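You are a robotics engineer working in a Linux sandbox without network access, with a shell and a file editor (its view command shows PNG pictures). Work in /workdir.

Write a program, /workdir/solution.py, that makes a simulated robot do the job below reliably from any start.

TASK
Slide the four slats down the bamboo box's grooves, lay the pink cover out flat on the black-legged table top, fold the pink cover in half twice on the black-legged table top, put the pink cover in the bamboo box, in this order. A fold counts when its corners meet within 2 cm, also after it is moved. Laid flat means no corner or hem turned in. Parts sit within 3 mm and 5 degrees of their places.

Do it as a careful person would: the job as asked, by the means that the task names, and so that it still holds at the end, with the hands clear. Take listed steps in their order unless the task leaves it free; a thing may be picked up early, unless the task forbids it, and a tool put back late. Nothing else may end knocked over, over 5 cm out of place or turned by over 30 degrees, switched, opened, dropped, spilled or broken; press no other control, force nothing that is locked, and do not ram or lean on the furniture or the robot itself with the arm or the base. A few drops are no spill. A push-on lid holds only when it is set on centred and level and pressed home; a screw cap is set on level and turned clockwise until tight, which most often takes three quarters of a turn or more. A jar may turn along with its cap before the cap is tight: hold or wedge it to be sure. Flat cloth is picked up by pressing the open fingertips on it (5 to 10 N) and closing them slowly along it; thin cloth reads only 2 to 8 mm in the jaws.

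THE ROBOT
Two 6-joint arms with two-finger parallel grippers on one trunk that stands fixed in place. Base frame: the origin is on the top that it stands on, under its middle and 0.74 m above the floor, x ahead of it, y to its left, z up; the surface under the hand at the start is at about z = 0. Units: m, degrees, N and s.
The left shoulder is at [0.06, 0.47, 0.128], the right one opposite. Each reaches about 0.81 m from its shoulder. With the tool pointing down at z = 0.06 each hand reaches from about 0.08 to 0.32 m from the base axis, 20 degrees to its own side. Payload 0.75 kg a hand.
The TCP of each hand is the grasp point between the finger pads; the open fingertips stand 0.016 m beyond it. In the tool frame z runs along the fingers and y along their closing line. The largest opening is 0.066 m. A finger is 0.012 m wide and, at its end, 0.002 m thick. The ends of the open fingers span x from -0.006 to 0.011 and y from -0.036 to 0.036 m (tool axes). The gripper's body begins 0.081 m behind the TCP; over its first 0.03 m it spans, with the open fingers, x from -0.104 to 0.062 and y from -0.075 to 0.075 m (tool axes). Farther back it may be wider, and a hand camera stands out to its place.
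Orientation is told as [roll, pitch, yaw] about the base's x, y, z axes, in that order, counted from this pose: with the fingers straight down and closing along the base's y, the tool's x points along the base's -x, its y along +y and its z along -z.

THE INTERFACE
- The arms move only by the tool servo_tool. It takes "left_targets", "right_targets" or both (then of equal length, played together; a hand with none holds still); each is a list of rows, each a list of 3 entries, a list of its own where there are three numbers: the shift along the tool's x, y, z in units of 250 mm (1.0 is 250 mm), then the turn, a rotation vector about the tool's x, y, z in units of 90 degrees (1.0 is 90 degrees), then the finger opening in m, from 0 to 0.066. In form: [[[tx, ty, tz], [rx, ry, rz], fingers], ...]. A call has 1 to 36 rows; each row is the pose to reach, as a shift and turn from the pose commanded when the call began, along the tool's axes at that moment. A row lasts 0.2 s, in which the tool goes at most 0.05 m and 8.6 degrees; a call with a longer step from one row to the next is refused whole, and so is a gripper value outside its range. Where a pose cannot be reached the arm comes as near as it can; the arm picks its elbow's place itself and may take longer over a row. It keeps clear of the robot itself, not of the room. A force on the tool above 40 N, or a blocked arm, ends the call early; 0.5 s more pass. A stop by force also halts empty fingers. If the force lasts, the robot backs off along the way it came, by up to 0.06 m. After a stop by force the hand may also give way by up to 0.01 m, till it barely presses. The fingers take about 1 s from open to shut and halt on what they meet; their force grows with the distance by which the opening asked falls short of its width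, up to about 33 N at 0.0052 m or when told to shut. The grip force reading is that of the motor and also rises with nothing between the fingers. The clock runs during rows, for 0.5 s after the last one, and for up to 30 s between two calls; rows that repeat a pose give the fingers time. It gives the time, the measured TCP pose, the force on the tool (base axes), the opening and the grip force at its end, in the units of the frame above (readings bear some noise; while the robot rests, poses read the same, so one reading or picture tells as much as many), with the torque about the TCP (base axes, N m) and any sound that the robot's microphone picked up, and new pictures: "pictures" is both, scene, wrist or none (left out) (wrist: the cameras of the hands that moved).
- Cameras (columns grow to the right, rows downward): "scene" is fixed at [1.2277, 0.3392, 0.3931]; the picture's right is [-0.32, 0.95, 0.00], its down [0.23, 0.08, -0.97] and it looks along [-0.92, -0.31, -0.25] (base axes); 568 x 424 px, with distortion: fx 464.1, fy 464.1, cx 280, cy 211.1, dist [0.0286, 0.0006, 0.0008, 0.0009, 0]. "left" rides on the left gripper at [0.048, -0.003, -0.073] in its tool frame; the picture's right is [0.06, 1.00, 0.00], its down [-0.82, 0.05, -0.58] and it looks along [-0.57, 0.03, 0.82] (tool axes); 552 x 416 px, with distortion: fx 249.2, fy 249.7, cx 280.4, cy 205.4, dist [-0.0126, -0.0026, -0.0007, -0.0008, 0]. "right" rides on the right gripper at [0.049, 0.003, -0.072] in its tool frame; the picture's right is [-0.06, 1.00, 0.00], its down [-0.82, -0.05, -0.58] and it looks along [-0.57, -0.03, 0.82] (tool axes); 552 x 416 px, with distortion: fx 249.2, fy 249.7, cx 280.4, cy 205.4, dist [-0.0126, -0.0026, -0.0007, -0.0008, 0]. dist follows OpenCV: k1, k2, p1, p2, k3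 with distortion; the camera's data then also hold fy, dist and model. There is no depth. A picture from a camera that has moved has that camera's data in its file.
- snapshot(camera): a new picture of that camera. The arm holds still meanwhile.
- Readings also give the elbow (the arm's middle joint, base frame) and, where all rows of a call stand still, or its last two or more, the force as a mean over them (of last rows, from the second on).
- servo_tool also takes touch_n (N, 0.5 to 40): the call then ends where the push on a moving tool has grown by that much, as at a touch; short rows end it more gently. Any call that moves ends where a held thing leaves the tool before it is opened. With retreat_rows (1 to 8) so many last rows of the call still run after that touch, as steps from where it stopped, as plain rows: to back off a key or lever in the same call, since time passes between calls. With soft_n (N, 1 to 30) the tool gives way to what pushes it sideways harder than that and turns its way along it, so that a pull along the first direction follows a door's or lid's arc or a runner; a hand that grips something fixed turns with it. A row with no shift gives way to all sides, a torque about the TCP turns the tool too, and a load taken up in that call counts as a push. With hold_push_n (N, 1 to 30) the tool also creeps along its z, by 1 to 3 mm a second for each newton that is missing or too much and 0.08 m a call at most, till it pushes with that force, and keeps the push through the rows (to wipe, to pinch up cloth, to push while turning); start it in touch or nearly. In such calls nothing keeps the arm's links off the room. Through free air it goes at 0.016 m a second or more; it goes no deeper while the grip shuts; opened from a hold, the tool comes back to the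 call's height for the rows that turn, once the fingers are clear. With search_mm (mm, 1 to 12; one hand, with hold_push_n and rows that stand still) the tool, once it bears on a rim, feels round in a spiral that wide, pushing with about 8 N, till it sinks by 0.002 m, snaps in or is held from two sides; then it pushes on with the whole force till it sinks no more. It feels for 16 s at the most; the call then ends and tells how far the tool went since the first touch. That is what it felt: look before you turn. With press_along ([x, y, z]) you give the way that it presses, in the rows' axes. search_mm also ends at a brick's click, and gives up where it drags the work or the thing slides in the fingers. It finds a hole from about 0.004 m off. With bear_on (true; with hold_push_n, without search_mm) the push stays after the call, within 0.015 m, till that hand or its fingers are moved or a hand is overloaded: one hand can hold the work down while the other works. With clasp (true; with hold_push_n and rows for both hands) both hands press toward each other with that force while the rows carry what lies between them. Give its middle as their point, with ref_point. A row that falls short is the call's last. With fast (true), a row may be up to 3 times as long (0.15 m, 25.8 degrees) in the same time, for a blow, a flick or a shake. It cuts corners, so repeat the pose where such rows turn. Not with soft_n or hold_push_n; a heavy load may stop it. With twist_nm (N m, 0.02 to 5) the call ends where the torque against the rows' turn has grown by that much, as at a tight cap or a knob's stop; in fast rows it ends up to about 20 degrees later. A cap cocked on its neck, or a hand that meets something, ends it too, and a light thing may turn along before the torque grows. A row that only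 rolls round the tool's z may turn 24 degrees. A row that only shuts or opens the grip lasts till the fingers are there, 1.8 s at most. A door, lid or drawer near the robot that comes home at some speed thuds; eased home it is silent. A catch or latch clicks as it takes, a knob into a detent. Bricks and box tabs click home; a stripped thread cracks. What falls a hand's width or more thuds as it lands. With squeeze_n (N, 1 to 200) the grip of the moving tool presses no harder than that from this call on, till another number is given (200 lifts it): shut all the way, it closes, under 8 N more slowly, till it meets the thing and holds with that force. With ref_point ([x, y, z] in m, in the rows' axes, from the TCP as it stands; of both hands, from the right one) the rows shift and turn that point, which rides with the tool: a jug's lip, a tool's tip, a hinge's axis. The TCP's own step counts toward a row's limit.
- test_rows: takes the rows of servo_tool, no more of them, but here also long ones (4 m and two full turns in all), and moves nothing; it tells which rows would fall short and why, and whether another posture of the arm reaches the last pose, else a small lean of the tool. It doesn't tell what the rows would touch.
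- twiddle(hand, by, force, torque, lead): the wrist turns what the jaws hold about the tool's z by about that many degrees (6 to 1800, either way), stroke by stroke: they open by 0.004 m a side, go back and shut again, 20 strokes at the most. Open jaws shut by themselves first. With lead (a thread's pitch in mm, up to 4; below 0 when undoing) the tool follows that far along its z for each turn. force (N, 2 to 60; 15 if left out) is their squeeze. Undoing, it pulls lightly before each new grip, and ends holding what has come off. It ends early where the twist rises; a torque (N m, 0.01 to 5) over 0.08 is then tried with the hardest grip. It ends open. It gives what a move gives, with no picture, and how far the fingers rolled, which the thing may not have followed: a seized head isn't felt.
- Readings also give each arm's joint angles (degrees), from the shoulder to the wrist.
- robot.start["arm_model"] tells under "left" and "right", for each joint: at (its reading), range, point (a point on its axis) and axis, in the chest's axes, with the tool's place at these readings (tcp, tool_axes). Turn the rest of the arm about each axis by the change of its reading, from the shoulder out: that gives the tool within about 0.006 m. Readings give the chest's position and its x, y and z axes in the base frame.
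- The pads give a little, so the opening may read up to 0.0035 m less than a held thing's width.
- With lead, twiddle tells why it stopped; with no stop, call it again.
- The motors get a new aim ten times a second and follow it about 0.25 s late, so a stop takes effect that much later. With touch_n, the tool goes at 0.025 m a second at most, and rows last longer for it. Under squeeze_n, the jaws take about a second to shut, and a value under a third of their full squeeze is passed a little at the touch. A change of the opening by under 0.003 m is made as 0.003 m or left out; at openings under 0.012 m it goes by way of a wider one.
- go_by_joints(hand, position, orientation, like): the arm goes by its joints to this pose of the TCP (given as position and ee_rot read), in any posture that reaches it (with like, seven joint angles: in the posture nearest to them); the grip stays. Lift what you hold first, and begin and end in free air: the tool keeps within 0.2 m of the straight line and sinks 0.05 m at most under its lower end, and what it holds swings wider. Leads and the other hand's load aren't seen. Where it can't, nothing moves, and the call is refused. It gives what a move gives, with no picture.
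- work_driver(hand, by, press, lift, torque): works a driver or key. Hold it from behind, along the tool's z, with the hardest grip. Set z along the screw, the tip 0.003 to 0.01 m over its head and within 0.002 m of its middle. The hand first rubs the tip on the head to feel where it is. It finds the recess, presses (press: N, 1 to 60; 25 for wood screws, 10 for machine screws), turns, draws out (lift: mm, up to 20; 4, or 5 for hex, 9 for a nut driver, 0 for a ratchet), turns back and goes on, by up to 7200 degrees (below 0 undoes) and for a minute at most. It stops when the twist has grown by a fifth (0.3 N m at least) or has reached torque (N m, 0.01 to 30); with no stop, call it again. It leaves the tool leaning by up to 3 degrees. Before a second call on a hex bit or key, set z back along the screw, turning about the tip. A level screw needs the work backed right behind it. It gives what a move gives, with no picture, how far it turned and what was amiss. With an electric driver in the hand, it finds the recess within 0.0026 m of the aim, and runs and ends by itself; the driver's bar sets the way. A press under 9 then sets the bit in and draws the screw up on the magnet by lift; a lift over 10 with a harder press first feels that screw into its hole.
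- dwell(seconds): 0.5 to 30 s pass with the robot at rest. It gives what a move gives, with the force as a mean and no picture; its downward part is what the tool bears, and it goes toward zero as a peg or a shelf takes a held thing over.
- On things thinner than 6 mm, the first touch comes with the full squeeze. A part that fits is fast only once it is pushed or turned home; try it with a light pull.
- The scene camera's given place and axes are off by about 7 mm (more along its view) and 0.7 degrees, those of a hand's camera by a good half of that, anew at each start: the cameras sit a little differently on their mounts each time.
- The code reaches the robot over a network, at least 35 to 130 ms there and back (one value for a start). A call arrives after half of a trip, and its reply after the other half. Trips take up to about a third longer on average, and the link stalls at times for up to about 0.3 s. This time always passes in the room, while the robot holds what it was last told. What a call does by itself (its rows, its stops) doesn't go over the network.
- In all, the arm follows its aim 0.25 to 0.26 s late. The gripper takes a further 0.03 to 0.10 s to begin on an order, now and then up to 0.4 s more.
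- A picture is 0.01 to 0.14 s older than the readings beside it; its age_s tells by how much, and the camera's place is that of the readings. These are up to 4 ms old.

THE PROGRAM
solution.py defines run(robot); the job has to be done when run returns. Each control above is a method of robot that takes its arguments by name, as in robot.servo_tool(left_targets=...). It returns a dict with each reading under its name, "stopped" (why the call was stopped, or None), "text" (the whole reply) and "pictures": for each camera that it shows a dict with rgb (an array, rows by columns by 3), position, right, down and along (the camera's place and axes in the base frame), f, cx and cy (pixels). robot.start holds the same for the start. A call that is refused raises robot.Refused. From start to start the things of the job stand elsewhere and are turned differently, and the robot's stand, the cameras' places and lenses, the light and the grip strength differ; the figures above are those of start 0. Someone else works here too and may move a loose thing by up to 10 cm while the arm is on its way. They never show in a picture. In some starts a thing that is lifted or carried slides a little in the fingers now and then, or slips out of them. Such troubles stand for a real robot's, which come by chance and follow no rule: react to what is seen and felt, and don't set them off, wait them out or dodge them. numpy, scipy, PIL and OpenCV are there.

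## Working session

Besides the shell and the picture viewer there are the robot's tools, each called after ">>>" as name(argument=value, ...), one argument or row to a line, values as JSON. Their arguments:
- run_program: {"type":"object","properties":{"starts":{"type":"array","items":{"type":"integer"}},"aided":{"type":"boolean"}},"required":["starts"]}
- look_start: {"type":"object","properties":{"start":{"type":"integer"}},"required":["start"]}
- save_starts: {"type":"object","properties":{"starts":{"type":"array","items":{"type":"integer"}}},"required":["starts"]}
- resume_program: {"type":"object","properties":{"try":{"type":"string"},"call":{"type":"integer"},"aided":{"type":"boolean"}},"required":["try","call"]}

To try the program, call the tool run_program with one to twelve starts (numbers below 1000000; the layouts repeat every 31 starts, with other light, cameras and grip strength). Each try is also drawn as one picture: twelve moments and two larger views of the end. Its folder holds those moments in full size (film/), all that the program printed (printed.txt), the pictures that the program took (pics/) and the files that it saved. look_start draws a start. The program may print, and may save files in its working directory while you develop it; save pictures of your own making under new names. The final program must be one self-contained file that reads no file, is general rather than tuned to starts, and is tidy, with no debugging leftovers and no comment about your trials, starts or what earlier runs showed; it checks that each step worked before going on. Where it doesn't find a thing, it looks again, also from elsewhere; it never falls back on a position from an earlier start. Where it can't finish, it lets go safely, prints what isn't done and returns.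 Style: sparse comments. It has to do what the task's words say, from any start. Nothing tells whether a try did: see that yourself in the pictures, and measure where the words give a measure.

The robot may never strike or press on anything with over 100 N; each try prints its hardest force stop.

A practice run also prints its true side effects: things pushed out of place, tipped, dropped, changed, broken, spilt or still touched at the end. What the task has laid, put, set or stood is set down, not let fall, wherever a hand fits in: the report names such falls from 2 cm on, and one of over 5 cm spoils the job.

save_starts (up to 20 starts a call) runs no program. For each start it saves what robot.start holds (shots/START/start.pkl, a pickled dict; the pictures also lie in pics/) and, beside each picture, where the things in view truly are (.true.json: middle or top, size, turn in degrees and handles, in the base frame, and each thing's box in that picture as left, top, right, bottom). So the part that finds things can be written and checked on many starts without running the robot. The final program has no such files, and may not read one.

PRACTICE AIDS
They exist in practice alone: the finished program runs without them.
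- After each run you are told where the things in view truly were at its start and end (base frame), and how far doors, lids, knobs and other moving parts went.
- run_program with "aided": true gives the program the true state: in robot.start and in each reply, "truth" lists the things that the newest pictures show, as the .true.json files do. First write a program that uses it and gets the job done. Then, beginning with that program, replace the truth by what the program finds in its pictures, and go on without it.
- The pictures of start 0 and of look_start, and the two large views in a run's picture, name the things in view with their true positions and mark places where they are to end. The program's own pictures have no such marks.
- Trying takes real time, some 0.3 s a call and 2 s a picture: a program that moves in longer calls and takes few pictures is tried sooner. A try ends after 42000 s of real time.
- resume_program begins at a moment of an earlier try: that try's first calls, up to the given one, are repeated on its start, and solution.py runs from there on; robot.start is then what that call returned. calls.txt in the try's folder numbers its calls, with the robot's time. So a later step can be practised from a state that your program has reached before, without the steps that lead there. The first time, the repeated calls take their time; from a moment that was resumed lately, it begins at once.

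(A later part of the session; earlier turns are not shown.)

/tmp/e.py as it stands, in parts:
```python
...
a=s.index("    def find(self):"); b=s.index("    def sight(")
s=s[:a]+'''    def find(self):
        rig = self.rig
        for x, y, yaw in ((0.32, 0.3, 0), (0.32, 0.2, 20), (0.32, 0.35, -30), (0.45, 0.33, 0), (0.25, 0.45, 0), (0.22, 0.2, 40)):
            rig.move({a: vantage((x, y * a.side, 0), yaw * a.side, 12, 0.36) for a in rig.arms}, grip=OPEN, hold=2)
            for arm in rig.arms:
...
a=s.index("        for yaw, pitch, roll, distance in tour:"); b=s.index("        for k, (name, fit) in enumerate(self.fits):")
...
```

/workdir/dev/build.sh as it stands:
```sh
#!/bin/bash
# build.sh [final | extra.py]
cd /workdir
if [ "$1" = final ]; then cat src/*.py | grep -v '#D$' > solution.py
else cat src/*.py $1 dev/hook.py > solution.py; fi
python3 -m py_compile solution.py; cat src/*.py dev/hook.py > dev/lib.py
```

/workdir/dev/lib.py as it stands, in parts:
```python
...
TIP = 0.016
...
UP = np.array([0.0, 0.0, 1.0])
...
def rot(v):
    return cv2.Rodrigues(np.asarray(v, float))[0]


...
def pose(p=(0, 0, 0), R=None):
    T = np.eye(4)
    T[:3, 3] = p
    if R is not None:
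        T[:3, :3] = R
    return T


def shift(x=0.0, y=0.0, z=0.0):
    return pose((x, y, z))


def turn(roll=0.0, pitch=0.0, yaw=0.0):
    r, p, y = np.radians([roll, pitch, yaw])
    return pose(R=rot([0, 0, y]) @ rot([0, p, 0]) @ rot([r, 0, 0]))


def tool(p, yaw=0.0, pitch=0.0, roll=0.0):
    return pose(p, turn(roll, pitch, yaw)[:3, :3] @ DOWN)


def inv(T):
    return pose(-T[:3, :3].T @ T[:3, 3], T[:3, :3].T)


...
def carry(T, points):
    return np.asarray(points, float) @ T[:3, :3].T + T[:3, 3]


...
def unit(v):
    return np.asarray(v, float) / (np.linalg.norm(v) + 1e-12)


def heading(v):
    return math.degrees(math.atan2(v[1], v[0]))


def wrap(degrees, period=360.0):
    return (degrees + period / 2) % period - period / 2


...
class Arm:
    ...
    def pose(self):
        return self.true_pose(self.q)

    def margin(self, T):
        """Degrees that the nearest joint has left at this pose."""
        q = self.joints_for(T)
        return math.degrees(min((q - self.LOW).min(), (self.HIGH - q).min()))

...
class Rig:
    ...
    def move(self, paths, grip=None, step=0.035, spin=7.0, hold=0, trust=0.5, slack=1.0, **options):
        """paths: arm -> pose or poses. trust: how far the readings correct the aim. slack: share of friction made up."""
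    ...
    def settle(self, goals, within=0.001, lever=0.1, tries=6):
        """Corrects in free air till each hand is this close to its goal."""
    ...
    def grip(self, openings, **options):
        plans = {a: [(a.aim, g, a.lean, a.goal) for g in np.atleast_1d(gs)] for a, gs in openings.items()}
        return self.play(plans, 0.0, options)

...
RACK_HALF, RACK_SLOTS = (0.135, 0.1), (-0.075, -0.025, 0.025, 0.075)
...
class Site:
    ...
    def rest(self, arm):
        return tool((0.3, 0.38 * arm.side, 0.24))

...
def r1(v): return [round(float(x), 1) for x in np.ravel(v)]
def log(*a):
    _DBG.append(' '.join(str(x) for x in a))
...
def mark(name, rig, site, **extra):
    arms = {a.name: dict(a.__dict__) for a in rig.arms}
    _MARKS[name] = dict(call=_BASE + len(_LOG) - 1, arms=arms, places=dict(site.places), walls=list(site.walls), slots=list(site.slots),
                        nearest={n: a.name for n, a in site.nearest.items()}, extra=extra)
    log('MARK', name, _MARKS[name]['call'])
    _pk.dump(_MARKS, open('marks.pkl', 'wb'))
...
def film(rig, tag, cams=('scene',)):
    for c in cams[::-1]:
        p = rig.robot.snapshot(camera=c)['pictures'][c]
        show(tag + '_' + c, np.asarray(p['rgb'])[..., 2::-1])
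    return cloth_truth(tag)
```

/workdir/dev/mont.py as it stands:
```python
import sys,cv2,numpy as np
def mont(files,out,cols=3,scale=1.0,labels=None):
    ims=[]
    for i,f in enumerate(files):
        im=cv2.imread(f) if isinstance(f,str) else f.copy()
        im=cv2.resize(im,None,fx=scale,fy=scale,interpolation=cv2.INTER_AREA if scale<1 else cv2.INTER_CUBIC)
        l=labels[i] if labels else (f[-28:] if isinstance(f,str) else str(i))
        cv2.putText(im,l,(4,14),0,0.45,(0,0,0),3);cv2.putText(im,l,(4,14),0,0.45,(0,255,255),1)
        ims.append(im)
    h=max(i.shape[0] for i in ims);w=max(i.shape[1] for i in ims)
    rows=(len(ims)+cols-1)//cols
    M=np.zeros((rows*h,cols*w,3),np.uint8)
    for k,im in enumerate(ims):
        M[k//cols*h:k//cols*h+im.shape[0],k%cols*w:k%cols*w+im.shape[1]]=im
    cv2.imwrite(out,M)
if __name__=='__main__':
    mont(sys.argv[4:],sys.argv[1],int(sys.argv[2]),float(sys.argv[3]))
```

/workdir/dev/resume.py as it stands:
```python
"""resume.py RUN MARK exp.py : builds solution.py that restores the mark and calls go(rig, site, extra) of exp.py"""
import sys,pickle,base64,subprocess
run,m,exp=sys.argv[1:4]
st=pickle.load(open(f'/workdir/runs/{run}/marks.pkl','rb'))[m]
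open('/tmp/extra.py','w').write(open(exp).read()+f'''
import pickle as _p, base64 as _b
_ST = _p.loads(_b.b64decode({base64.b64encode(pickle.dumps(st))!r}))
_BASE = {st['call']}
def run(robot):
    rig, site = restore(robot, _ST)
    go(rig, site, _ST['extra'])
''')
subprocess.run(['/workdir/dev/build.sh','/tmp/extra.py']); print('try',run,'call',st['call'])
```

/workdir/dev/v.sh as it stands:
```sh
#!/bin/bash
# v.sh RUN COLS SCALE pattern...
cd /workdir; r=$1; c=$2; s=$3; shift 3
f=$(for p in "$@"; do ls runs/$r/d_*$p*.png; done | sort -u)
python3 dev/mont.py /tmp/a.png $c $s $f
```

```bash
cd /workdir && grep -v snap runs/016_start2/dbg.txt | cut -c1-260; dev/v.sh 016_start2 4 0.8 ''
```

```text
  move 474.6 11 None ('l', [329.7, 87.1, 248.4], [-0.3, 0.1, -1.6], [-0.3, 0.2, 0.2], 0.0052, [-0.2, 0.7, -3.6]) ('r', [330.6, -213.1, 248.6], [0.6, -0.1, -1.4], [0.2, -0.2, 0.8], 0.0033, [0.7, -0.2, -4.0])
  move 477.4 11 None ('l', [200.1, 88.7, 391.8], [0.1, 1.7, 1.8], [-0.1, -0.0, -0.1], 0.0052, [-0.1, -0.7, -2.3]) ('r', [199.3, -213.8, 390.9], [-0.7, -0.8, 0.9], [-0.0, 0.0, 0.1], 0.0033, [1.7, 0.5, -3.0])
  move 478.7 4 None ('l', [199.7, 89.8, 389.2], [-0.3, -2.2, -0.8], [-0.1, -0.1, 0.0], 0.0052, [1.8, -7.9, 5.2]) ('r', [200.1, -217.5, 388.8], [0.1, 0.5, -1.2], [0.2, 0.1, -0.2], 0.0033, [1.9, 3.8, 4.1])
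TRUE hang [[232, 86, 50], [144, -269, 76], [196, -216, 367], [210, 85, 389]] 0.13 0.403 {}
  move 480.2 4 None ('l', [198.1, 91.9, 386.9], [-1.9, -5.1, -3.1], [0.2, 0.3, 0.5], 0.0052, [1.9, -12.4, 5.2]) ('r', [199.3, -220.9, 387.2], [-0.7, 2.1, -2.8], [-0.1, 0.5, 0.1], 0.0033, [1.0, 8.3, 1.5])
TRUE hang [[236, 85, 48], [138, -268, 75], [195, -220, 366], [209, 87, 387]] 0.12 0.4 {}
  move 481.6 4 None ('l', [196.3, 96.7, 388.6], [-3.7, -5.3, -1.4], [0.6, 0.0, 0.9], 0.0052, [-3.9, -8.4, -7.8]) ('r', [200.4, -222.4, 385.7], [0.4, 5.6, -4.3], [-0.3, 0.6, 0.1], 0.0033, [2.7, 16.9, 4.4])
TRUE hang [[232, 91, 49], [157, -269, 73], [196, -221, 364], [207, 92, 388]] 0.11 0.402 {}
  move 483.0 4 None ('l', [196.1, 98.1, 381.0], [-3.9, -8.9, -9.0], [-0.0, 1.3, 1.0], 0.0056, [0.9, -27.2, 5.1]) ('r', [199.7, -225.0, 385.1], [-0.3, 8.0, -4.9], [-0.3, 0.5, 0.0], 0.0037, [4.0, 23.1, 4.0])
TRUE hang [[219, 87, 40], [151, -273, 73], [196, -223, 364], [207, 93, 380]] 0.11 0.394 {}
  move 484.4 4 None ('l', [195.8, 101.0, 381.4], [-4.2, -11.0, -8.6], [0.1, 1.2, 1.5], 0.0059, [-0.5, -35.0, 5.0]) ('r', [200.1, -227.7, 386.5], [0.1, 10.3, -3.5], [-0.8, 0.4, 0.0], 0.0041, [3.9, 31.4, 3.3])
TRUE hang [[240, 98, 42], [159, -260, 49], [195, -226, 365], [207, 96, 380]] 0.1 0.395 {}
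  move 486.1 5 None ('l', [141.8, 99.0, 387.2], [1.8, -3.0, -2.8], [-0.3, -0.2, -0.2], 0.0056, [0.4, -26.7, 3.3]) ('r', [142.8, -226.6, 389.2], [2.8, 1.4, -0.8], [0.4, -0.4, 0.4], 0.0037, [3.2, 25.0, 3.6])
  move 488.4 9 None ('l', [241.5, 101.2, 241.7], [-8.5, -0.8, 11.7], [3.0, -1.4, 0.9], 0.0059, [-1.9, -27.7, 0.4]) ('r', [243.7, -225.2, 239.4], [-6.3, 2.8, 9.4], [-2.4, -1.6, -0.0], 0.0041, [2.1, 28.1, 3.5])
TRUE laying [[181, 114, 4], [104, -251, 3], [239, -226, 217], [252, 96, 239]] 0.32 0.255 {}
  move 492.0 15 None ('l', [473.6, 101.9, 41.3], [-6.4, -0.1, 16.3], [1.7, -1.1, 0.5], 0.0056, [-7.0, -12.7, -0.5]) ('r', [477.6, -217.6, 37.3], [-2.4, 10.4, 12.3], [-0.7, -1.6, -0.8], 0.0033, [-2.2, 15.8, 0.7])
TRUE laid [[200, 128, 4], [122, -236, 3], [473, -221, 15], [484, 95, 39]] 0.81 0.055 {}
  move 493.4 1 None ('l', [495.6, 133.5, 39.2], [15.6, 31.5, 14.2], [-1.0, -0.6, -2.3], 0.0396, [-2.7, 2.7, 0.3]) ('r', [489.8, -246.2, 33.2], [9.8, -18.2, 8.2], [1.6, -0.4, -0.2], 0.0403, [-3.1, -0.6, -0.1])
  move 494.6 3 None ('l', [495.7, 131.6, 104.8], [15.7, 29.6, -0.2], [-1.8, 0.9, -3.1], 0.0396, [-0.9, 0.9, -2.0]) ('r', [487.8, -248.0, 102.5], [7.8, -20.0, -2.5], [1.8, 0.9, 0.2], 0.0403, [-0.3, -0.4, -2.5])
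  move 497.8 13 None ('l', [314.5, 115.3, 330.7], [4.5, 5.3, 0.7], [-1.0, 1.3, -1.0], 0.0655, [0.7, 1.2, -3.2]) ('r', [312.4, -236.7, 332.6], [2.4, -6.7, 2.6], [0.0, 1.1, -0.0], 0.0659, [0.8, 1.0, -2.2])
TRUE flat [[201, 129, 4], [121, -236, 3], [487, -271, 3], [516, 75, 3]] 0.86 0.033 {}
MARK flat 284
real time 89 cpu 0
```

View /tmp/a.png

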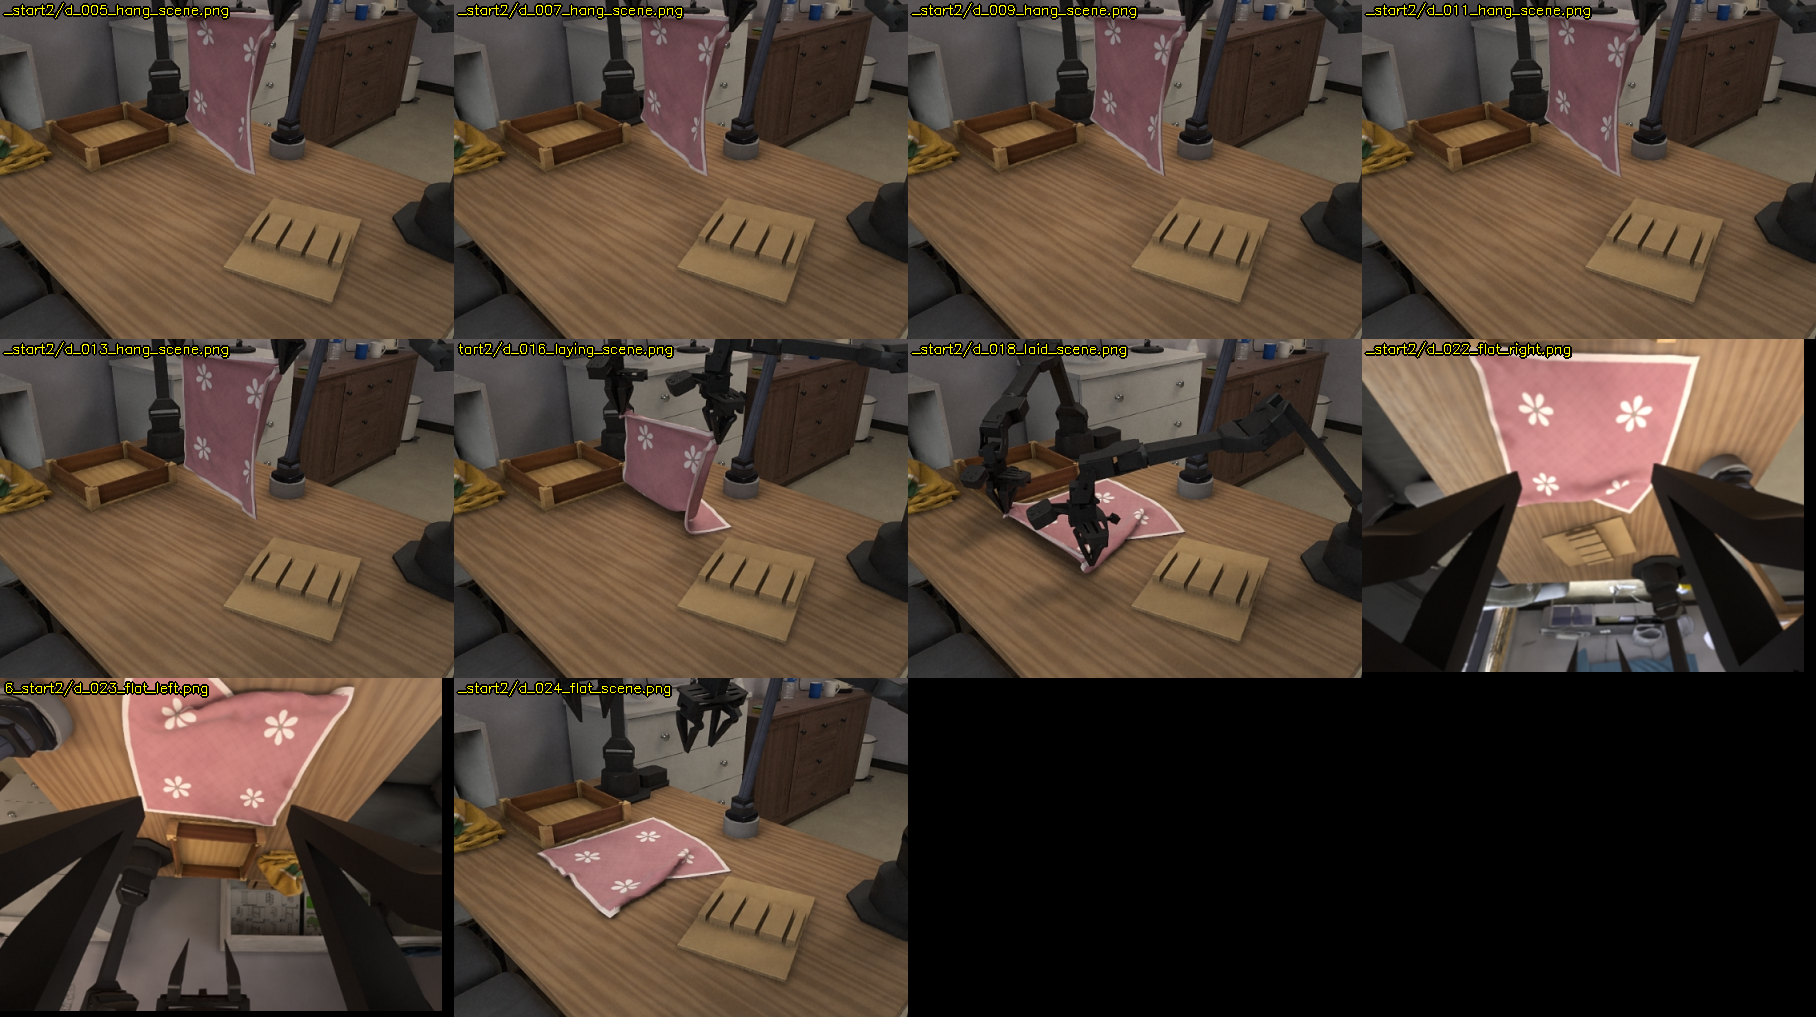

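```bash
cd /workdir && cat > exp/c0.py <<'E'
def upright(arm, p, yaw, need=8):
    """The pose at p, fingers closing across yaw, leaning out from the shoulder no more than reach needs."""
    out = unit((np.asarray(p) - arm.shoulder) * [1, 1, 0])
    for lean in range(0, 61, 3):
        T = pose(p, rot(np.cross(out, UP) * math.radians(lean)) @ tool(p, yaw)[:3, :3])
        if arm.margin(T) > need:
            break
    return T

def tips(p, yaw, pitch=0, roll=0):
    return tool(p, yaw, pitch, roll) @ shift(z=-TIP)

def pinch(rig, goals, width=0.04, push=6, z=0.0):
    """goals: poses with the fingertips on the table"""
    above = {a: shift(z=z + 0.014) @ T for a, T in goals.items()}
    rig.move({a: [shift(z=0.06) @ T, T] for a, T in above.items()}, grip=width)
    rig.settle(above, 0.003, tries=3)
    rig.move({a: shift(z=z + 0.003) @ T for a, T in goals.items()}, step=0.004)
    if not rig.grip({a: [width] * 4 + list(np.linspace(width, 0, 8)[1:]) for a in goals}, hold_push_n=push):
        rig.grip({a: 0.0 for a in goals})
    log('PINCH', [(a.name, a.width, r1(a.pose[:3, 3] * 1e3)) for a in goals])

def overview(rig, tag, cams=('scene', 'left', 'right')):
    rig.move({a: tool((0.31, 0.25 * a.side - 0.05, 0.32), -90 * a.side, -8 - 6 * (a.side > 0)) for a in rig.arms}, grip=0.066, hold=2)
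    return film(rig, tag, cams)

def stretch(rig, make, half, most):
    rig.move(make(half), hold=2)
    rig.move(make(most), step=0.003, trust=0, touch_n=9)
    got = (carry(rig.left.pose, (0, 0, TIP)) - carry(rig.right.pose, (0, 0, TIP)))[1] / 2
    log('STRETCH', got, rig.left.force, rig.right.force)
    return got
E
cat exp/c0.py > exp/c3.py; cat >> exp/c3.py <<'E'
def go(rig, site, extra):
    L, R = rig.left, rig.right
    c = film(rig, 'start')
    ul = unit(rot([0, 0, math.radians(45)]) @ (c[1] - c[0]) * [1, 1, 0]); ur = unit(rot([0, 0, math.radians(-45)]) @ (c[0] - c[1]) * [1, 1, 0])
    w, d = 0.03, 0.036
    g = {L: tips(c[0] * [1, 1, 0] + (d - w / 2) * ul, heading(ul) - 90), R: tips(c[1] * [1, 1, 0] + (d - w / 2) * ur, heading(ur) + 90)}
    log([a.margin(T) for a, T in g.items()])
    pinch(rig, g, w)
    rig.move({a: shift(z=0.05) @ T for a, T in g.items()}, step=0.02)
    film(rig, 'lifted', ('scene', 'left', 'right'))
    mark('held', rig, site)
    def both(x, z, half, tilt=35, yaw=90, y=-0.06):
        return {a: tips((x, y + half * a.side, z), -yaw * a.side, -tilt) for a in rig.arms}
    rig.move(both(0.3, 0.25, 0.15), step=0.025)
    half = stretch(rig, lambda h: both(0.2, 0.385, h), 0.15, 0.19) - 0.006
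    rig.move(both(0.13, 0.385, half), hold=3, trust=0)
    film(rig, 'hang')
    path = [both(x, z, half, t, yw) for x, z, t, yw in ((0.13, 0.35, 35, 90), (0.24, 0.22, 25, 90), (0.35, 0.11, 15, 90), (0.43, 0.04, 5, 90), (0.48, 0.008, 0, 90))]
    rig.move({a: [p[a] for p in path[:2]] for a in rig.arms}, step=0.025, trust=0)
    film(rig, 'laying')
    rig.move({a: [p[a] for p in path[2:]] for a in rig.arms}, step=0.025, hold=1, trust=0)
    film(rig, 'laid', ('scene', 'left', 'right'))
    rig.grip({a: 0.05 for a in rig.arms})
    rig.move({a: shift(z=0.08) @ a.goal for a in rig.arms})
    overview(rig, 'flat')
    mark('flat', rig, site)
E
cat > dev/r.sh <<'E'
#!/bin/bash
# r.sh [cols scale patterns]: newest run's short log + montage
cd /workdir; r=$(ls runs | tail -1); echo $r
grep -v '^  snap\|^  move' runs/$r/dbg.txt | cut -c1-220
c=${1:-4}; s=${2:-0.8}; shift; shift
[ $# = 0 ] && set -- ''
dev/v.sh $r $c $s "$@"
E
chmod +x dev/r.sh; python3 dev/resume.py 016_start2 flat exp/c3.py
```

```text
try 016_start2 call 284
```

>>> resume_program(
  try="016_start2",
  call=284,
  aided=true,
)

```text
start 2: the program ran to its end; ended at 532 s after 27 calls; force stops 0; side effects: none; picture: runs/017_start2/film.png
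truly, at the start (base frame, m): side slat middle [0.296, 0.347, 0.034], turned 19.0 degrees; side slat middle [0.313, 0.3, 0.034], turned 19.0 degrees; side slat middle [0.329, 0.252, 0.034], turned 19.0 degrees; side slat middle [0.345, 0.205, 0.034], turned 19.0 degrees; pink cover middle [0.355, -0.059, 0.021], its own corners [[0.281, 0.054, 0.04], [0.318, -0.106, 0.003], [0.369, -0.193, 0.003], [0.449, 0.079, 0.01]], 32% lying open; black-legged table top top [0.29, -0.05, 0.0], turned -90.0 degrees; bamboo box top [0.305, -0.4, 0.009], turned 0.0 degrees; slat insert middle [0.321, 0.276, 0.012], turned -71.0 degrees; bamboo box middle [0.305, -0.4, 0.031], turned -90.0 degrees; yellow t-shirt middle [0.594, -0.5, 0.035], its own corners (two of the hem, then the upper outer ends) [[0.513, -0.495, 0.002], [0.589, -0.477, 0.001], [0.61, -0.598, 0.001], [0.533, -0.427, 0.003]], the middle of its top edge [0.686, -0.552, 0.002], 17% lying open
truly, at the end (base frame, m): side slat middle [0.321, -0.279, 0.035], turned 178.0 degrees; side slat middle [0.441, -0.41, 0.035], turned -92.0 degrees; side slat middle [0.191, -0.398, 0.035], turned -92.0 degrees; side slat middle [0.31, -0.529, 0.035], turned 178.0 degrees; pink cover middle [0.258, -0.194, 0.018], its own corners [[0.157, -0.276, 0.018], [0.478, -0.245, 0.021], [0.219, -0.181, 0.008], [0.322, -0.059, 0.003]], 33% lying open; black-legged table top top [0.29, -0.05, 0.0], turned -90.0 degrees; bamboo box top [0.316, -0.404, 0.009], turned -2.0 degrees; slat insert middle [0.32, 0.278, 0.012], turned -70.0 degrees; bamboo box middle [0.316, -0.404, 0.031], turned -92.0 degrees
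```

```bash
cd /workdir && dev/r.sh
```

```text
017_start2
TRUE start [[201, 129, 4], [121, -236, 3], [487, -271, 3], [516, 75, 3]] 0.86 0.033 {}
[46.30014649255515, 30.459649028741197]
PINCH [('left', 0.0, [212.6, 112.6, 19.7]), ('right', 0.0033, [136.9, -226.1, 19.9])]
TRUE lifted [[193, 125, 4], [134, -230, 43], [486, -272, 3], [516, 75, 3]] 0.88 0.054 {}
MARK held 294
STRETCH 0.1894906360824117 [ 1.2 -3.3  3.9] [0.8 2.4 2.4]
TRUE hang [[102, -307, 47], [125, -244, 381], [308, -262, 83], [308, -79, 3]] 0.22 0.392 {}
TRUE laying [[60, -281, 13], [234, -246, 215], [178, -182, 8], [307, -79, 3]] 0.29 0.225 {}
TRUE laid [[156, -275, 18], [473, -246, 6], [219, -181, 8], [322, -59, 3]] 0.33 0.073 {}
TRUE flat [[157, -276, 18], [478, -245, 21], [219, -181, 8], [322, -59, 3]] 0.33 0.072 {}
MARK flat 311
real time 98 cpu 1
```

View /tmp/a.png

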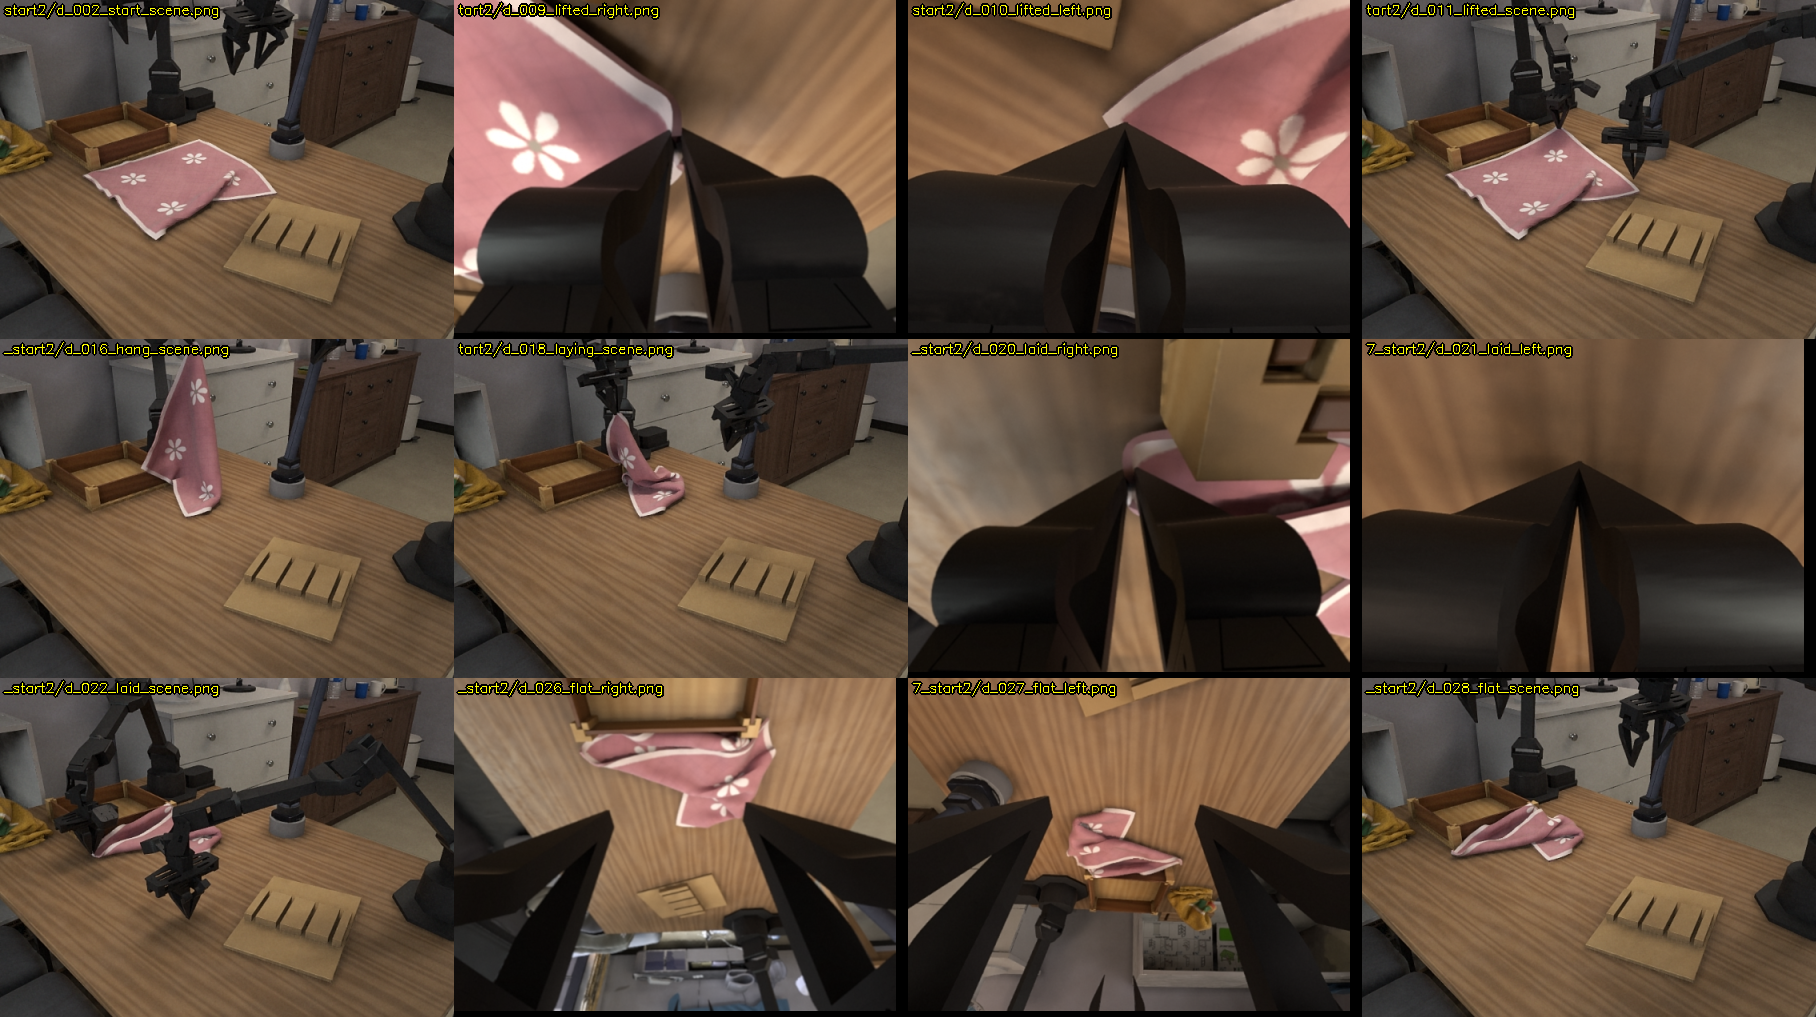

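```bash
cd /workdir && cat exp/c0.py > exp/c4.py; cat >> exp/c4.py <<'E'
def go(rig, site, extra):
    L, R = rig.left, rig.right
    c = film(rig, 'start')
    for w, d, push in ((0.04, 0.046, 6), (0.04, 0.035, 6), (0.05, 0.056, 6), (0.05, 0.042, 6), (0.03, 0.036, 10), (0.04, 0.055, 6), (0.06, 0.05, 6), (0.03, 0.05, 6), (0.04, 0.046, 10), (0.03, 0.027, 8)):
        ul = unit(rot([0, 0, math.radians(45)]) @ (c[1] - c[0]) * [1, 1, 0]); ur = unit(rot([0, 0, math.radians(-45)]) @ (c[0] - c[1]) * [1, 1, 0])
        g = {L: tips(c[0] * [1, 1, 0] + (d - w / 2) * ul, heading(ul) - 90), R: tips(c[1] * [1, 1, 0] + (d - w / 2) * ur, heading(ur) + 90)}
        pinch(rig, g, w, push)
        rig.move({a: shift(z=0.04) @ T for a, T in g.items()}, step=0.02)
        n = film(rig, 'lifted', ('scene', 'left', 'right'))
        log('TRIAL', w, d, push, [(a.width, r1(carry(inv(a.pose), p) * 1e3)) for a, p in ((L, n[0]), (R, n[1]))])
        rig.move({a: shift(z=0.008) @ T for a, T in g.items()}, step=0.02)
        rig.grip({a: 0.05 for a in g})
        rig.move({a: shift(z=0.06) @ T for a, T in g.items()}, step=0.03)
        n = film(rig, 'after')
        log('   moved', r1((n - c)[:2] * 1e3)); c = n
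E
python3 dev/resume.py 016_start2 flat exp/c4.py
```

```text
try 016_start2 call 284
```

>>> resume_program(
  try="016_start2",
  call=284,
  aided=true,
)

```text
start 2: the program ran to its end; ended at 651 s after 117 calls; force stops 0; side effects: none; picture: runs/018_start2/film.png
truly, at the start (base frame, m): side slat middle [0.296, 0.347, 0.034], turned 19.0 degrees; side slat middle [0.313, 0.3, 0.034], turned 19.0 degrees; side slat middle [0.329, 0.252, 0.034], turned 19.0 degrees; side slat middle [0.345, 0.205, 0.034], turned 19.0 degrees; pink cover middle [0.355, -0.059, 0.021], its own corners [[0.281, 0.054, 0.04], [0.318, -0.106, 0.003], [0.369, -0.193, 0.003], [0.449, 0.079, 0.01]], 32% lying open; black-legged table top top [0.29, -0.05, 0.0], turned -90.0 degrees; bamboo box top [0.305, -0.4, 0.009], turned 0.0 degrees; slat insert middle [0.321, 0.276, 0.012], turned -71.0 degrees; bamboo box middle [0.305, -0.4, 0.031], turned -90.0 degrees; yellow t-shirt middle [0.594, -0.5, 0.035], its own corners (two of the hem, then the upper outer ends) [[0.513, -0.495, 0.002], [0.589, -0.477, 0.001], [0.61, -0.598, 0.001], [0.533, -0.427, 0.003]], the middle of its top edge [0.686, -0.552, 0.002], 17% lying open
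truly, at the end (base frame, m): side slat middle [0.321, -0.279, 0.035], turned 178.0 degrees; side slat middle [0.441, -0.41, 0.035], turned -92.0 degrees; side slat middle [0.191, -0.398, 0.035], turned -92.0 degrees; side slat middle [0.31, -0.529, 0.035], turned 178.0 degrees; pink cover middle [0.258, -0.083, 0.003], its own corners [[0.107, 0.122, 0.008], [0.043, -0.238, 0.01], [0.413, -0.268, 0.003], [0.474, 0.068, 0.003]], 97% lying open; black-legged table top top [0.29, -0.05, 0.0], turned -90.0 degrees; bamboo box top [0.316, -0.404, 0.009], turned -2.0 degrees; slat insert middle [0.32, 0.278, 0.012], turned -70.0 degrees; bamboo box middle [0.316, -0.404, 0.031], turned -92.0 degrees
```

```bash
cd /workdir && dev/r.sh 5 0.62 lifted_left lifted_right | grep -v TRUE
```

```text
018_start2
  STOP ['stopped in row 10 (left hand): the held thing left the tool; the commanded pose is now the measured one']
PINCH [('left', 0.0033, [214.3, 107.7, 19.6]), ('right', 0.0044, [142.9, -221.5, 20.5])]
TRIAL 0.04 0.046 6 [(0.003, [-2.0, -14.7, 20.2]), (0.0041, [-0.6, 5.4, 17.6])]
   moved [-10.0, 3.0, 0.0, -6.0, 1.0, 0.0]
PINCH [('left', 0.0041, [197.2, 116.1, 19.3]), ('right', 0.0041, [129.3, -224.1, 20.0])]
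TRIAL 0.04 0.035 6 [(0.0041, [-0.5, -1.1, -0.6]), (0.0041, [-1.5, 5.8, 16.4])]
   moved [-6.0, -2.0, 4.0, -15.0, 6.0, 0.0]
PINCH [('left', 0.0067, [200.9, 103.1, 19.5]), ('right', 0.007, [126.8, -213.3, 19.8])]
TRIAL 0.05 0.056 6 [(0.0063, [-2.3, -5.7, 20.4]), (0.007, [-2.1, 6.7, 18.1])]
   moved [-8.0, 7.0, -4.0, -6.0, 3.0, 0.0]
  STOP ['stopped in row 9 (left hand): the held thing left the tool; the commanded pose is now the measured one']
PINCH [('left', 0.0037, [186.5, 120.4, 20.1]), ('right', 0.0044, [109.4, -215.8, 20.7])]
TRIAL 0.05 0.042 6 [(0.0033, [3.1, -1.5, 2.8]), (0.0044, [-3.2, 5.7, 15.6])]
   moved [-12.0, -4.0, 6.0, -15.0, 1.0, 0.0]
PINCH [('left', 0.0, [176.6, 112.6, 19.7]), ('right', 0.0041, [100.3, -212.9, 19.7])]
TRIAL 0.03 0.036 10 [(0.0, [-13.6, -13.7, 38.0]), (0.0041, [0.1, 9.0, 22.1])]
   moved [-12.0, -8.0, 0.0, -9.0, -10.0, 2.0]
PINCH [('left', 0.0033, [170.8, 91.9, 19.3]), ('right', 0.0041, [100.0, -216.7, 20.1])]
TRIAL 0.04 0.055 6 [(0.0033, [6.5, -15.6, 25.7]), (0.0041, [0.5, 11.2, 27.9])]
   moved [-2.0, 5.0, -7.0, -7.0, 4.0, 0.0]
  STOP ['stopped in row 10 (left hand): the held thing left the tool; the commanded pose is now the measured one']
PINCH [('left', 0.0037, [159.4, 108.7, 19.7]), ('right', 0.0044, [83.9, -217.8, 20.6])]
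TRIAL 0.06 0.05 6 [(0.0037, [-1.3, -2.4, 14.3]), (0.0044, [-2.5, 6.5, 14.2])]
   moved [-13.0, 0.0, 0.0, -9.0, 4.0, 3.0]
PINCH [('left', 0.0, [156.2, 100.9, 19.8]), ('right', 0.0041, [83.5, -209.7, 20.3])]
TRIAL 0.03 0.05 6 [(0.0, [-10.8, -34.5, 46.7]), (0.0041, [-5.7, 19.4, 25.6])]
   moved [-11.0, -1.0, 0.0, -5.0, -5.0, -1.0]
PINCH [('left', 0.0, [141.7, 105.4, 19.6]), ('right', 0.0037, [71.5, -216.4, 20.0])]
TRIAL 0.04 0.046 10 [(0.0, [-15.6, -21.1, 42.6]), (0.0037, [0.1, 10.8, 24.3])]
   moved [-11.0, -8.0, 0.0, -4.0, -8.0, -1.0]
PINCH [('left', 0.003, [124.7, 110.7, 19.1]), ('right', 0.0022, [56.3, -232.2, 19.9])]
TRIAL 0.03 0.027 8 [(0.003, [0.3, -2.7, 11.5]), (0.0022, [-1.3, 4.3, 7.0])]
   moved [-9.0, 1.0, 5.0, -2.0, 2.0, 4.0]
real time 530 cpu 1
```

View /tmp/a.png

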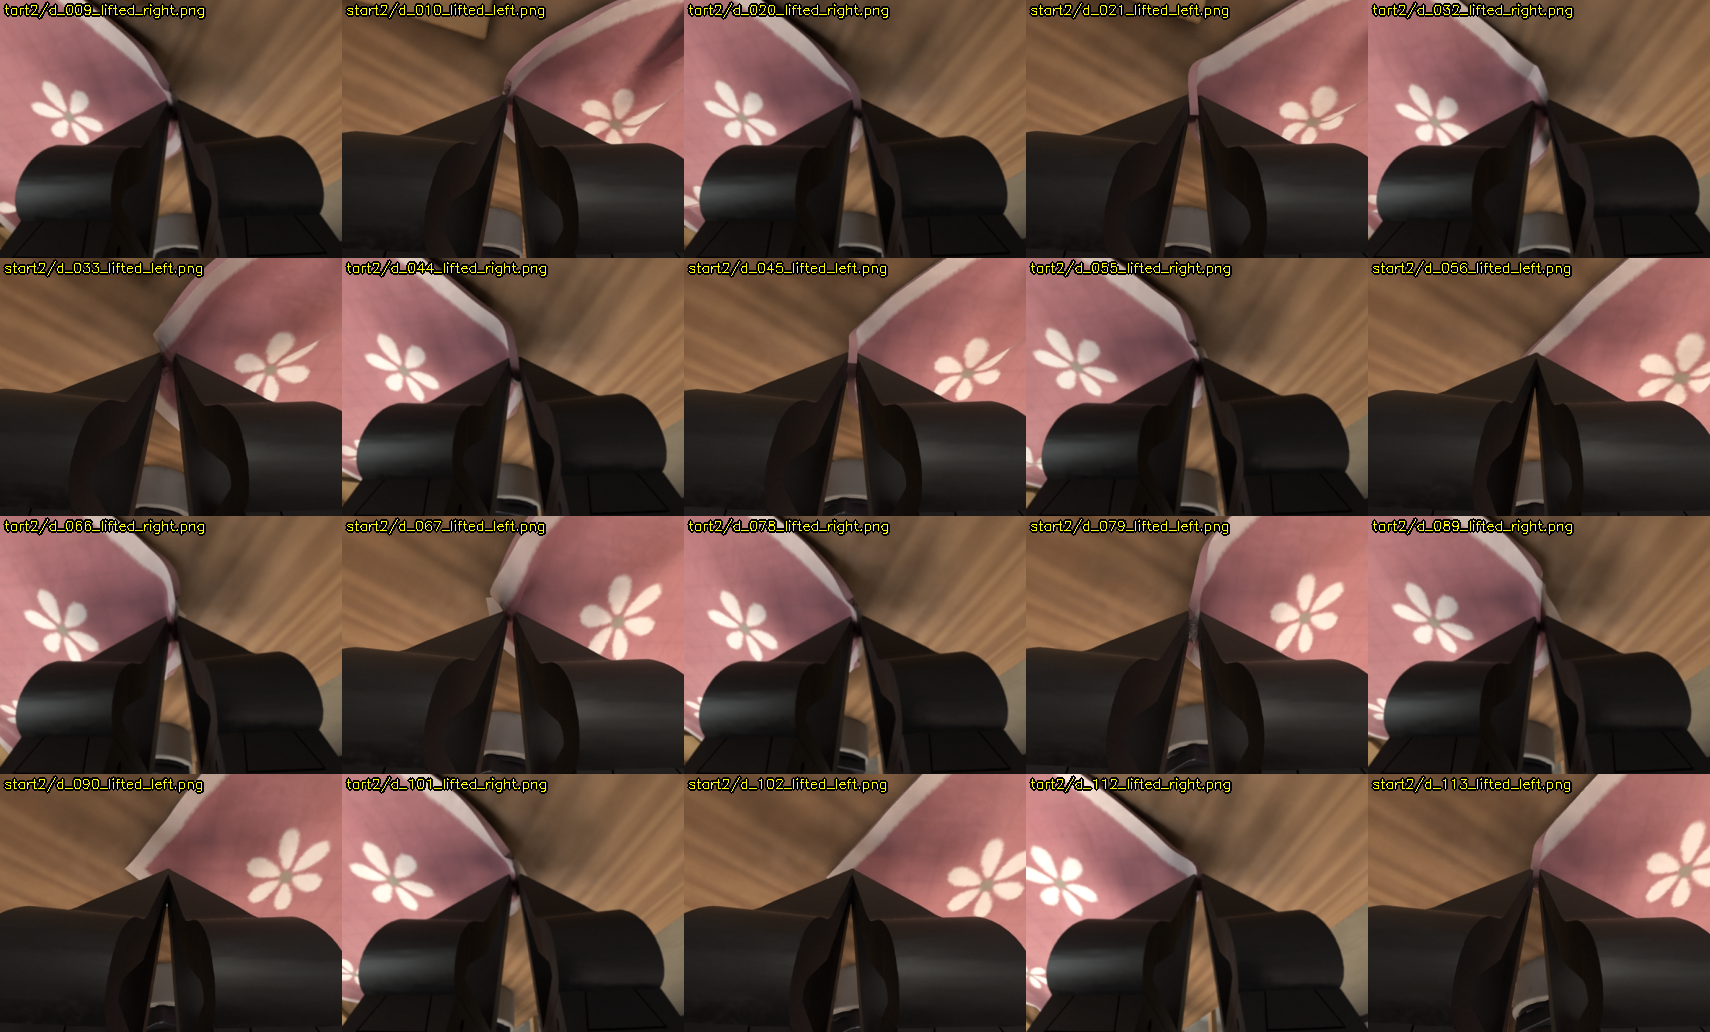

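```bash
cd /workdir && cat >> exp/c0.py <<'E'

def make_room(rig, site):
    arm = site.nearest['rack']; s = arm.side
    rack = site.places['rack']
    rack = rack @ turn(yaw=180 * (rack[0, 0] < 0))
    corners = carry(rack, [(a * RACK_HALF[0], b * RACK_HALF[1], 0) for a in (-1, 1) for b in (-1, 1)])
    yaw = heading(rack[:3, 0])
    spot = rack @ shift(-s * 0.035 * np.clip(yaw / 10, -1, 1), -s * 0.1, 0.012)
    T = spot @ tips((0, -s * 0.015, 0), 0)
    rig.move({arm: [shift(z=0.07) @ T, T]}, grip=0.0)
    rig.move({arm: shift(y=s * 0.057) @ T}, step=0.008)
    rig.move({arm: [shift(y=s * 0.045) @ T, shift(y=s * 0.04, z=0.1) @ T]})

def corner_pose(p, u, w, d, flip=False, z=0.0):
    return tips(np.r_[p[:2], z] + (d - w / 2) * u, wrap(heading(u) + 90, 180) + 180 * flip)

def both(rig, x, z, half, tilt=35, yaw=90, y=-0.035):
    return {a: tips((x, y + half * a.side, z), -yaw * a.side, -tilt) for a in rig.arms}

def track(rig, goals, **kw):
    return rig.move({a: [g[a] for g in goals] for a in goals[0]}, **kw)
E
cat exp/c0.py > exp/c5.py; cat >> exp/c5.py <<'E'
def go(rig, site, extra):
    L, R = rig.left, rig.right
    rig.move({a: site.rest(a) for a in rig.arms})
    make_room(rig, site)
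    c = overview(rig, 'heap')
    mark('room', rig, site)
    ul = unit([-0.45, -0.9, 0]); ur = unit([0.75, 0.66, 0])
    w, d = 0.048, 0.038
    g = {L: corner_pose(c[3], ul, w, d), R: corner_pose(c[2], ur, w, d)}
    pinch(rig, g, w)
    rig.move({a: shift(z=0.06) @ T for a, T in g.items()}, step=0.02)
    film(rig, 'lifted', ('scene', 'left', 'right'))
    mark('held', rig, site)
    rig.move(both(rig, 0.3, 0.25, 0.15), step=0.025)
    half = stretch(rig, lambda h: both(rig, 0.2, 0.385, h), 0.15, 0.19) - 0.006
    rig.move(both(rig, 0.12, 0.385, half), hold=3, trust=0)
    film(rig, 'hang')
    path = [both(rig, x, z, half, t, yw) for x, z, t, yw in ((0.12, 0.36, 35, 90), (0.24, 0.22, 25, 90), (0.35, 0.11, 15, 90), (0.43, 0.04, 5, 90), (0.48, 0.008, 0, 90))]
    track(rig, path[:2], step=0.025, trust=0)
    film(rig, 'laying')
    track(rig, path[2:], step=0.025, hold=1, trust=0)
    film(rig, 'laid')
    rig.grip({a: 0.05 for a in rig.arms})
    rig.move({a: shift(z=0.08) @ a.goal for a in rig.arms})
    overview(rig, 'flat')
    mark('flat', rig, site)
E
python3 dev/resume.py 014_start2 slats exp/c5.py
```

```text
try 014_start2 call 240
```

>>> resume_program(
  try="014_start2",
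  call=240,
  aided=true,
)

```text
start 2: the program ran to its end; ended at 503 s after 33 calls; force stops 0; side effects: none; picture: runs/019_start2/film.png
truly, at the start (base frame, m): side slat middle [0.296, 0.347, 0.034], turned 19.0 degrees; side slat middle [0.313, 0.3, 0.034], turned 19.0 degrees; side slat middle [0.329, 0.252, 0.034], turned 19.0 degrees; side slat middle [0.345, 0.205, 0.034], turned 19.0 degrees; pink cover middle [0.355, -0.059, 0.021], its own corners [[0.281, 0.054, 0.04], [0.318, -0.106, 0.003], [0.369, -0.193, 0.003], [0.449, 0.079, 0.01]], 32% lying open; black-legged table top top [0.29, -0.05, 0.0], turned -90.0 degrees; bamboo box top [0.305, -0.4, 0.009], turned 0.0 degrees; slat insert middle [0.321, 0.276, 0.012], turned -71.0 degrees; bamboo box middle [0.305, -0.4, 0.031], turned -90.0 degrees; yellow t-shirt middle [0.594, -0.5, 0.035], its own corners (two of the hem, then the upper outer ends) [[0.513, -0.495, 0.002], [0.589, -0.477, 0.001], [0.61, -0.598, 0.001], [0.533, -0.427, 0.003]], the middle of its top edge [0.686, -0.552, 0.002], 17% lying open
truly, at the end (base frame, m): side slat middle [0.321, -0.279, 0.035], turned 178.0 degrees; side slat middle [0.441, -0.41, 0.035], turned -92.0 degrees; side slat middle [0.191, -0.398, 0.035], turned -92.0 degrees; side slat middle [0.31, -0.529, 0.035], turned 178.0 degrees; pink cover middle [0.316, -0.034, 0.003], its own corners [[0.138, 0.159, 0.004], [0.129, -0.219, 0.003], [0.504, -0.212, 0.004], [0.482, 0.091, 0.003]], 97% lying open; black-legged table top top [0.29, -0.05, 0.0], turned -90.0 degrees; bamboo box top [0.316, -0.404, 0.009], turned -2.0 degrees; bamboo box middle [0.316, -0.404, 0.031], turned -92.0 degrees; slat insert middle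 [0.316, 0.317, 0.012], turned -71.0 degrees
```

```bash
cd /workdir && dev/r.sh
```

```text
019_start2
TRUE heap [[281, 54, 40], [318, -106, 3], [369, -193, 3], [449, 79, 10]] 0.32 0.07 {}
MARK room 248
PINCH [('left', 0.0059, [442.4, 67.8, 21.2]), ('right', 0.003, [379.4, -182.7, 20.3])]
TRUE lifted [[279, 57, 38], [318, -106, 3], [375, -189, 61], [455, 73, 49]] 0.31 0.07 {}
MARK held 258
  STOP ["stopped in row 7 (left hand): the force on the tool changed by as much as was asked; the commanded pose now lies on the row's line, as far along as the tool got"]
STRETCH 0.160807310687267 [-1.4 -2.3 -3.2] [-0.8  1.9 -3. ]
TRUE hang [[150, 160, 45], [149, -203, 30], [114, -196, 394], [132, 107, 404]] 0.09 0.41 {}
TRUE laying [[136, 165, 4], [91, -207, 3], [236, -195, 229], [250, 102, 237]] 0.4 0.245 {}
TRUE laid [[139, 159, 4], [129, -219, 3], [477, -193, 21], [486, 90, 18]] 0.95 0.035 {}
TRUE flat [[138, 159, 4], [129, -219, 3], [504, -212, 4], [482, 91, 3]] 0.97 0.023 {}
MARK flat 273
real time 253 cpu 1
```

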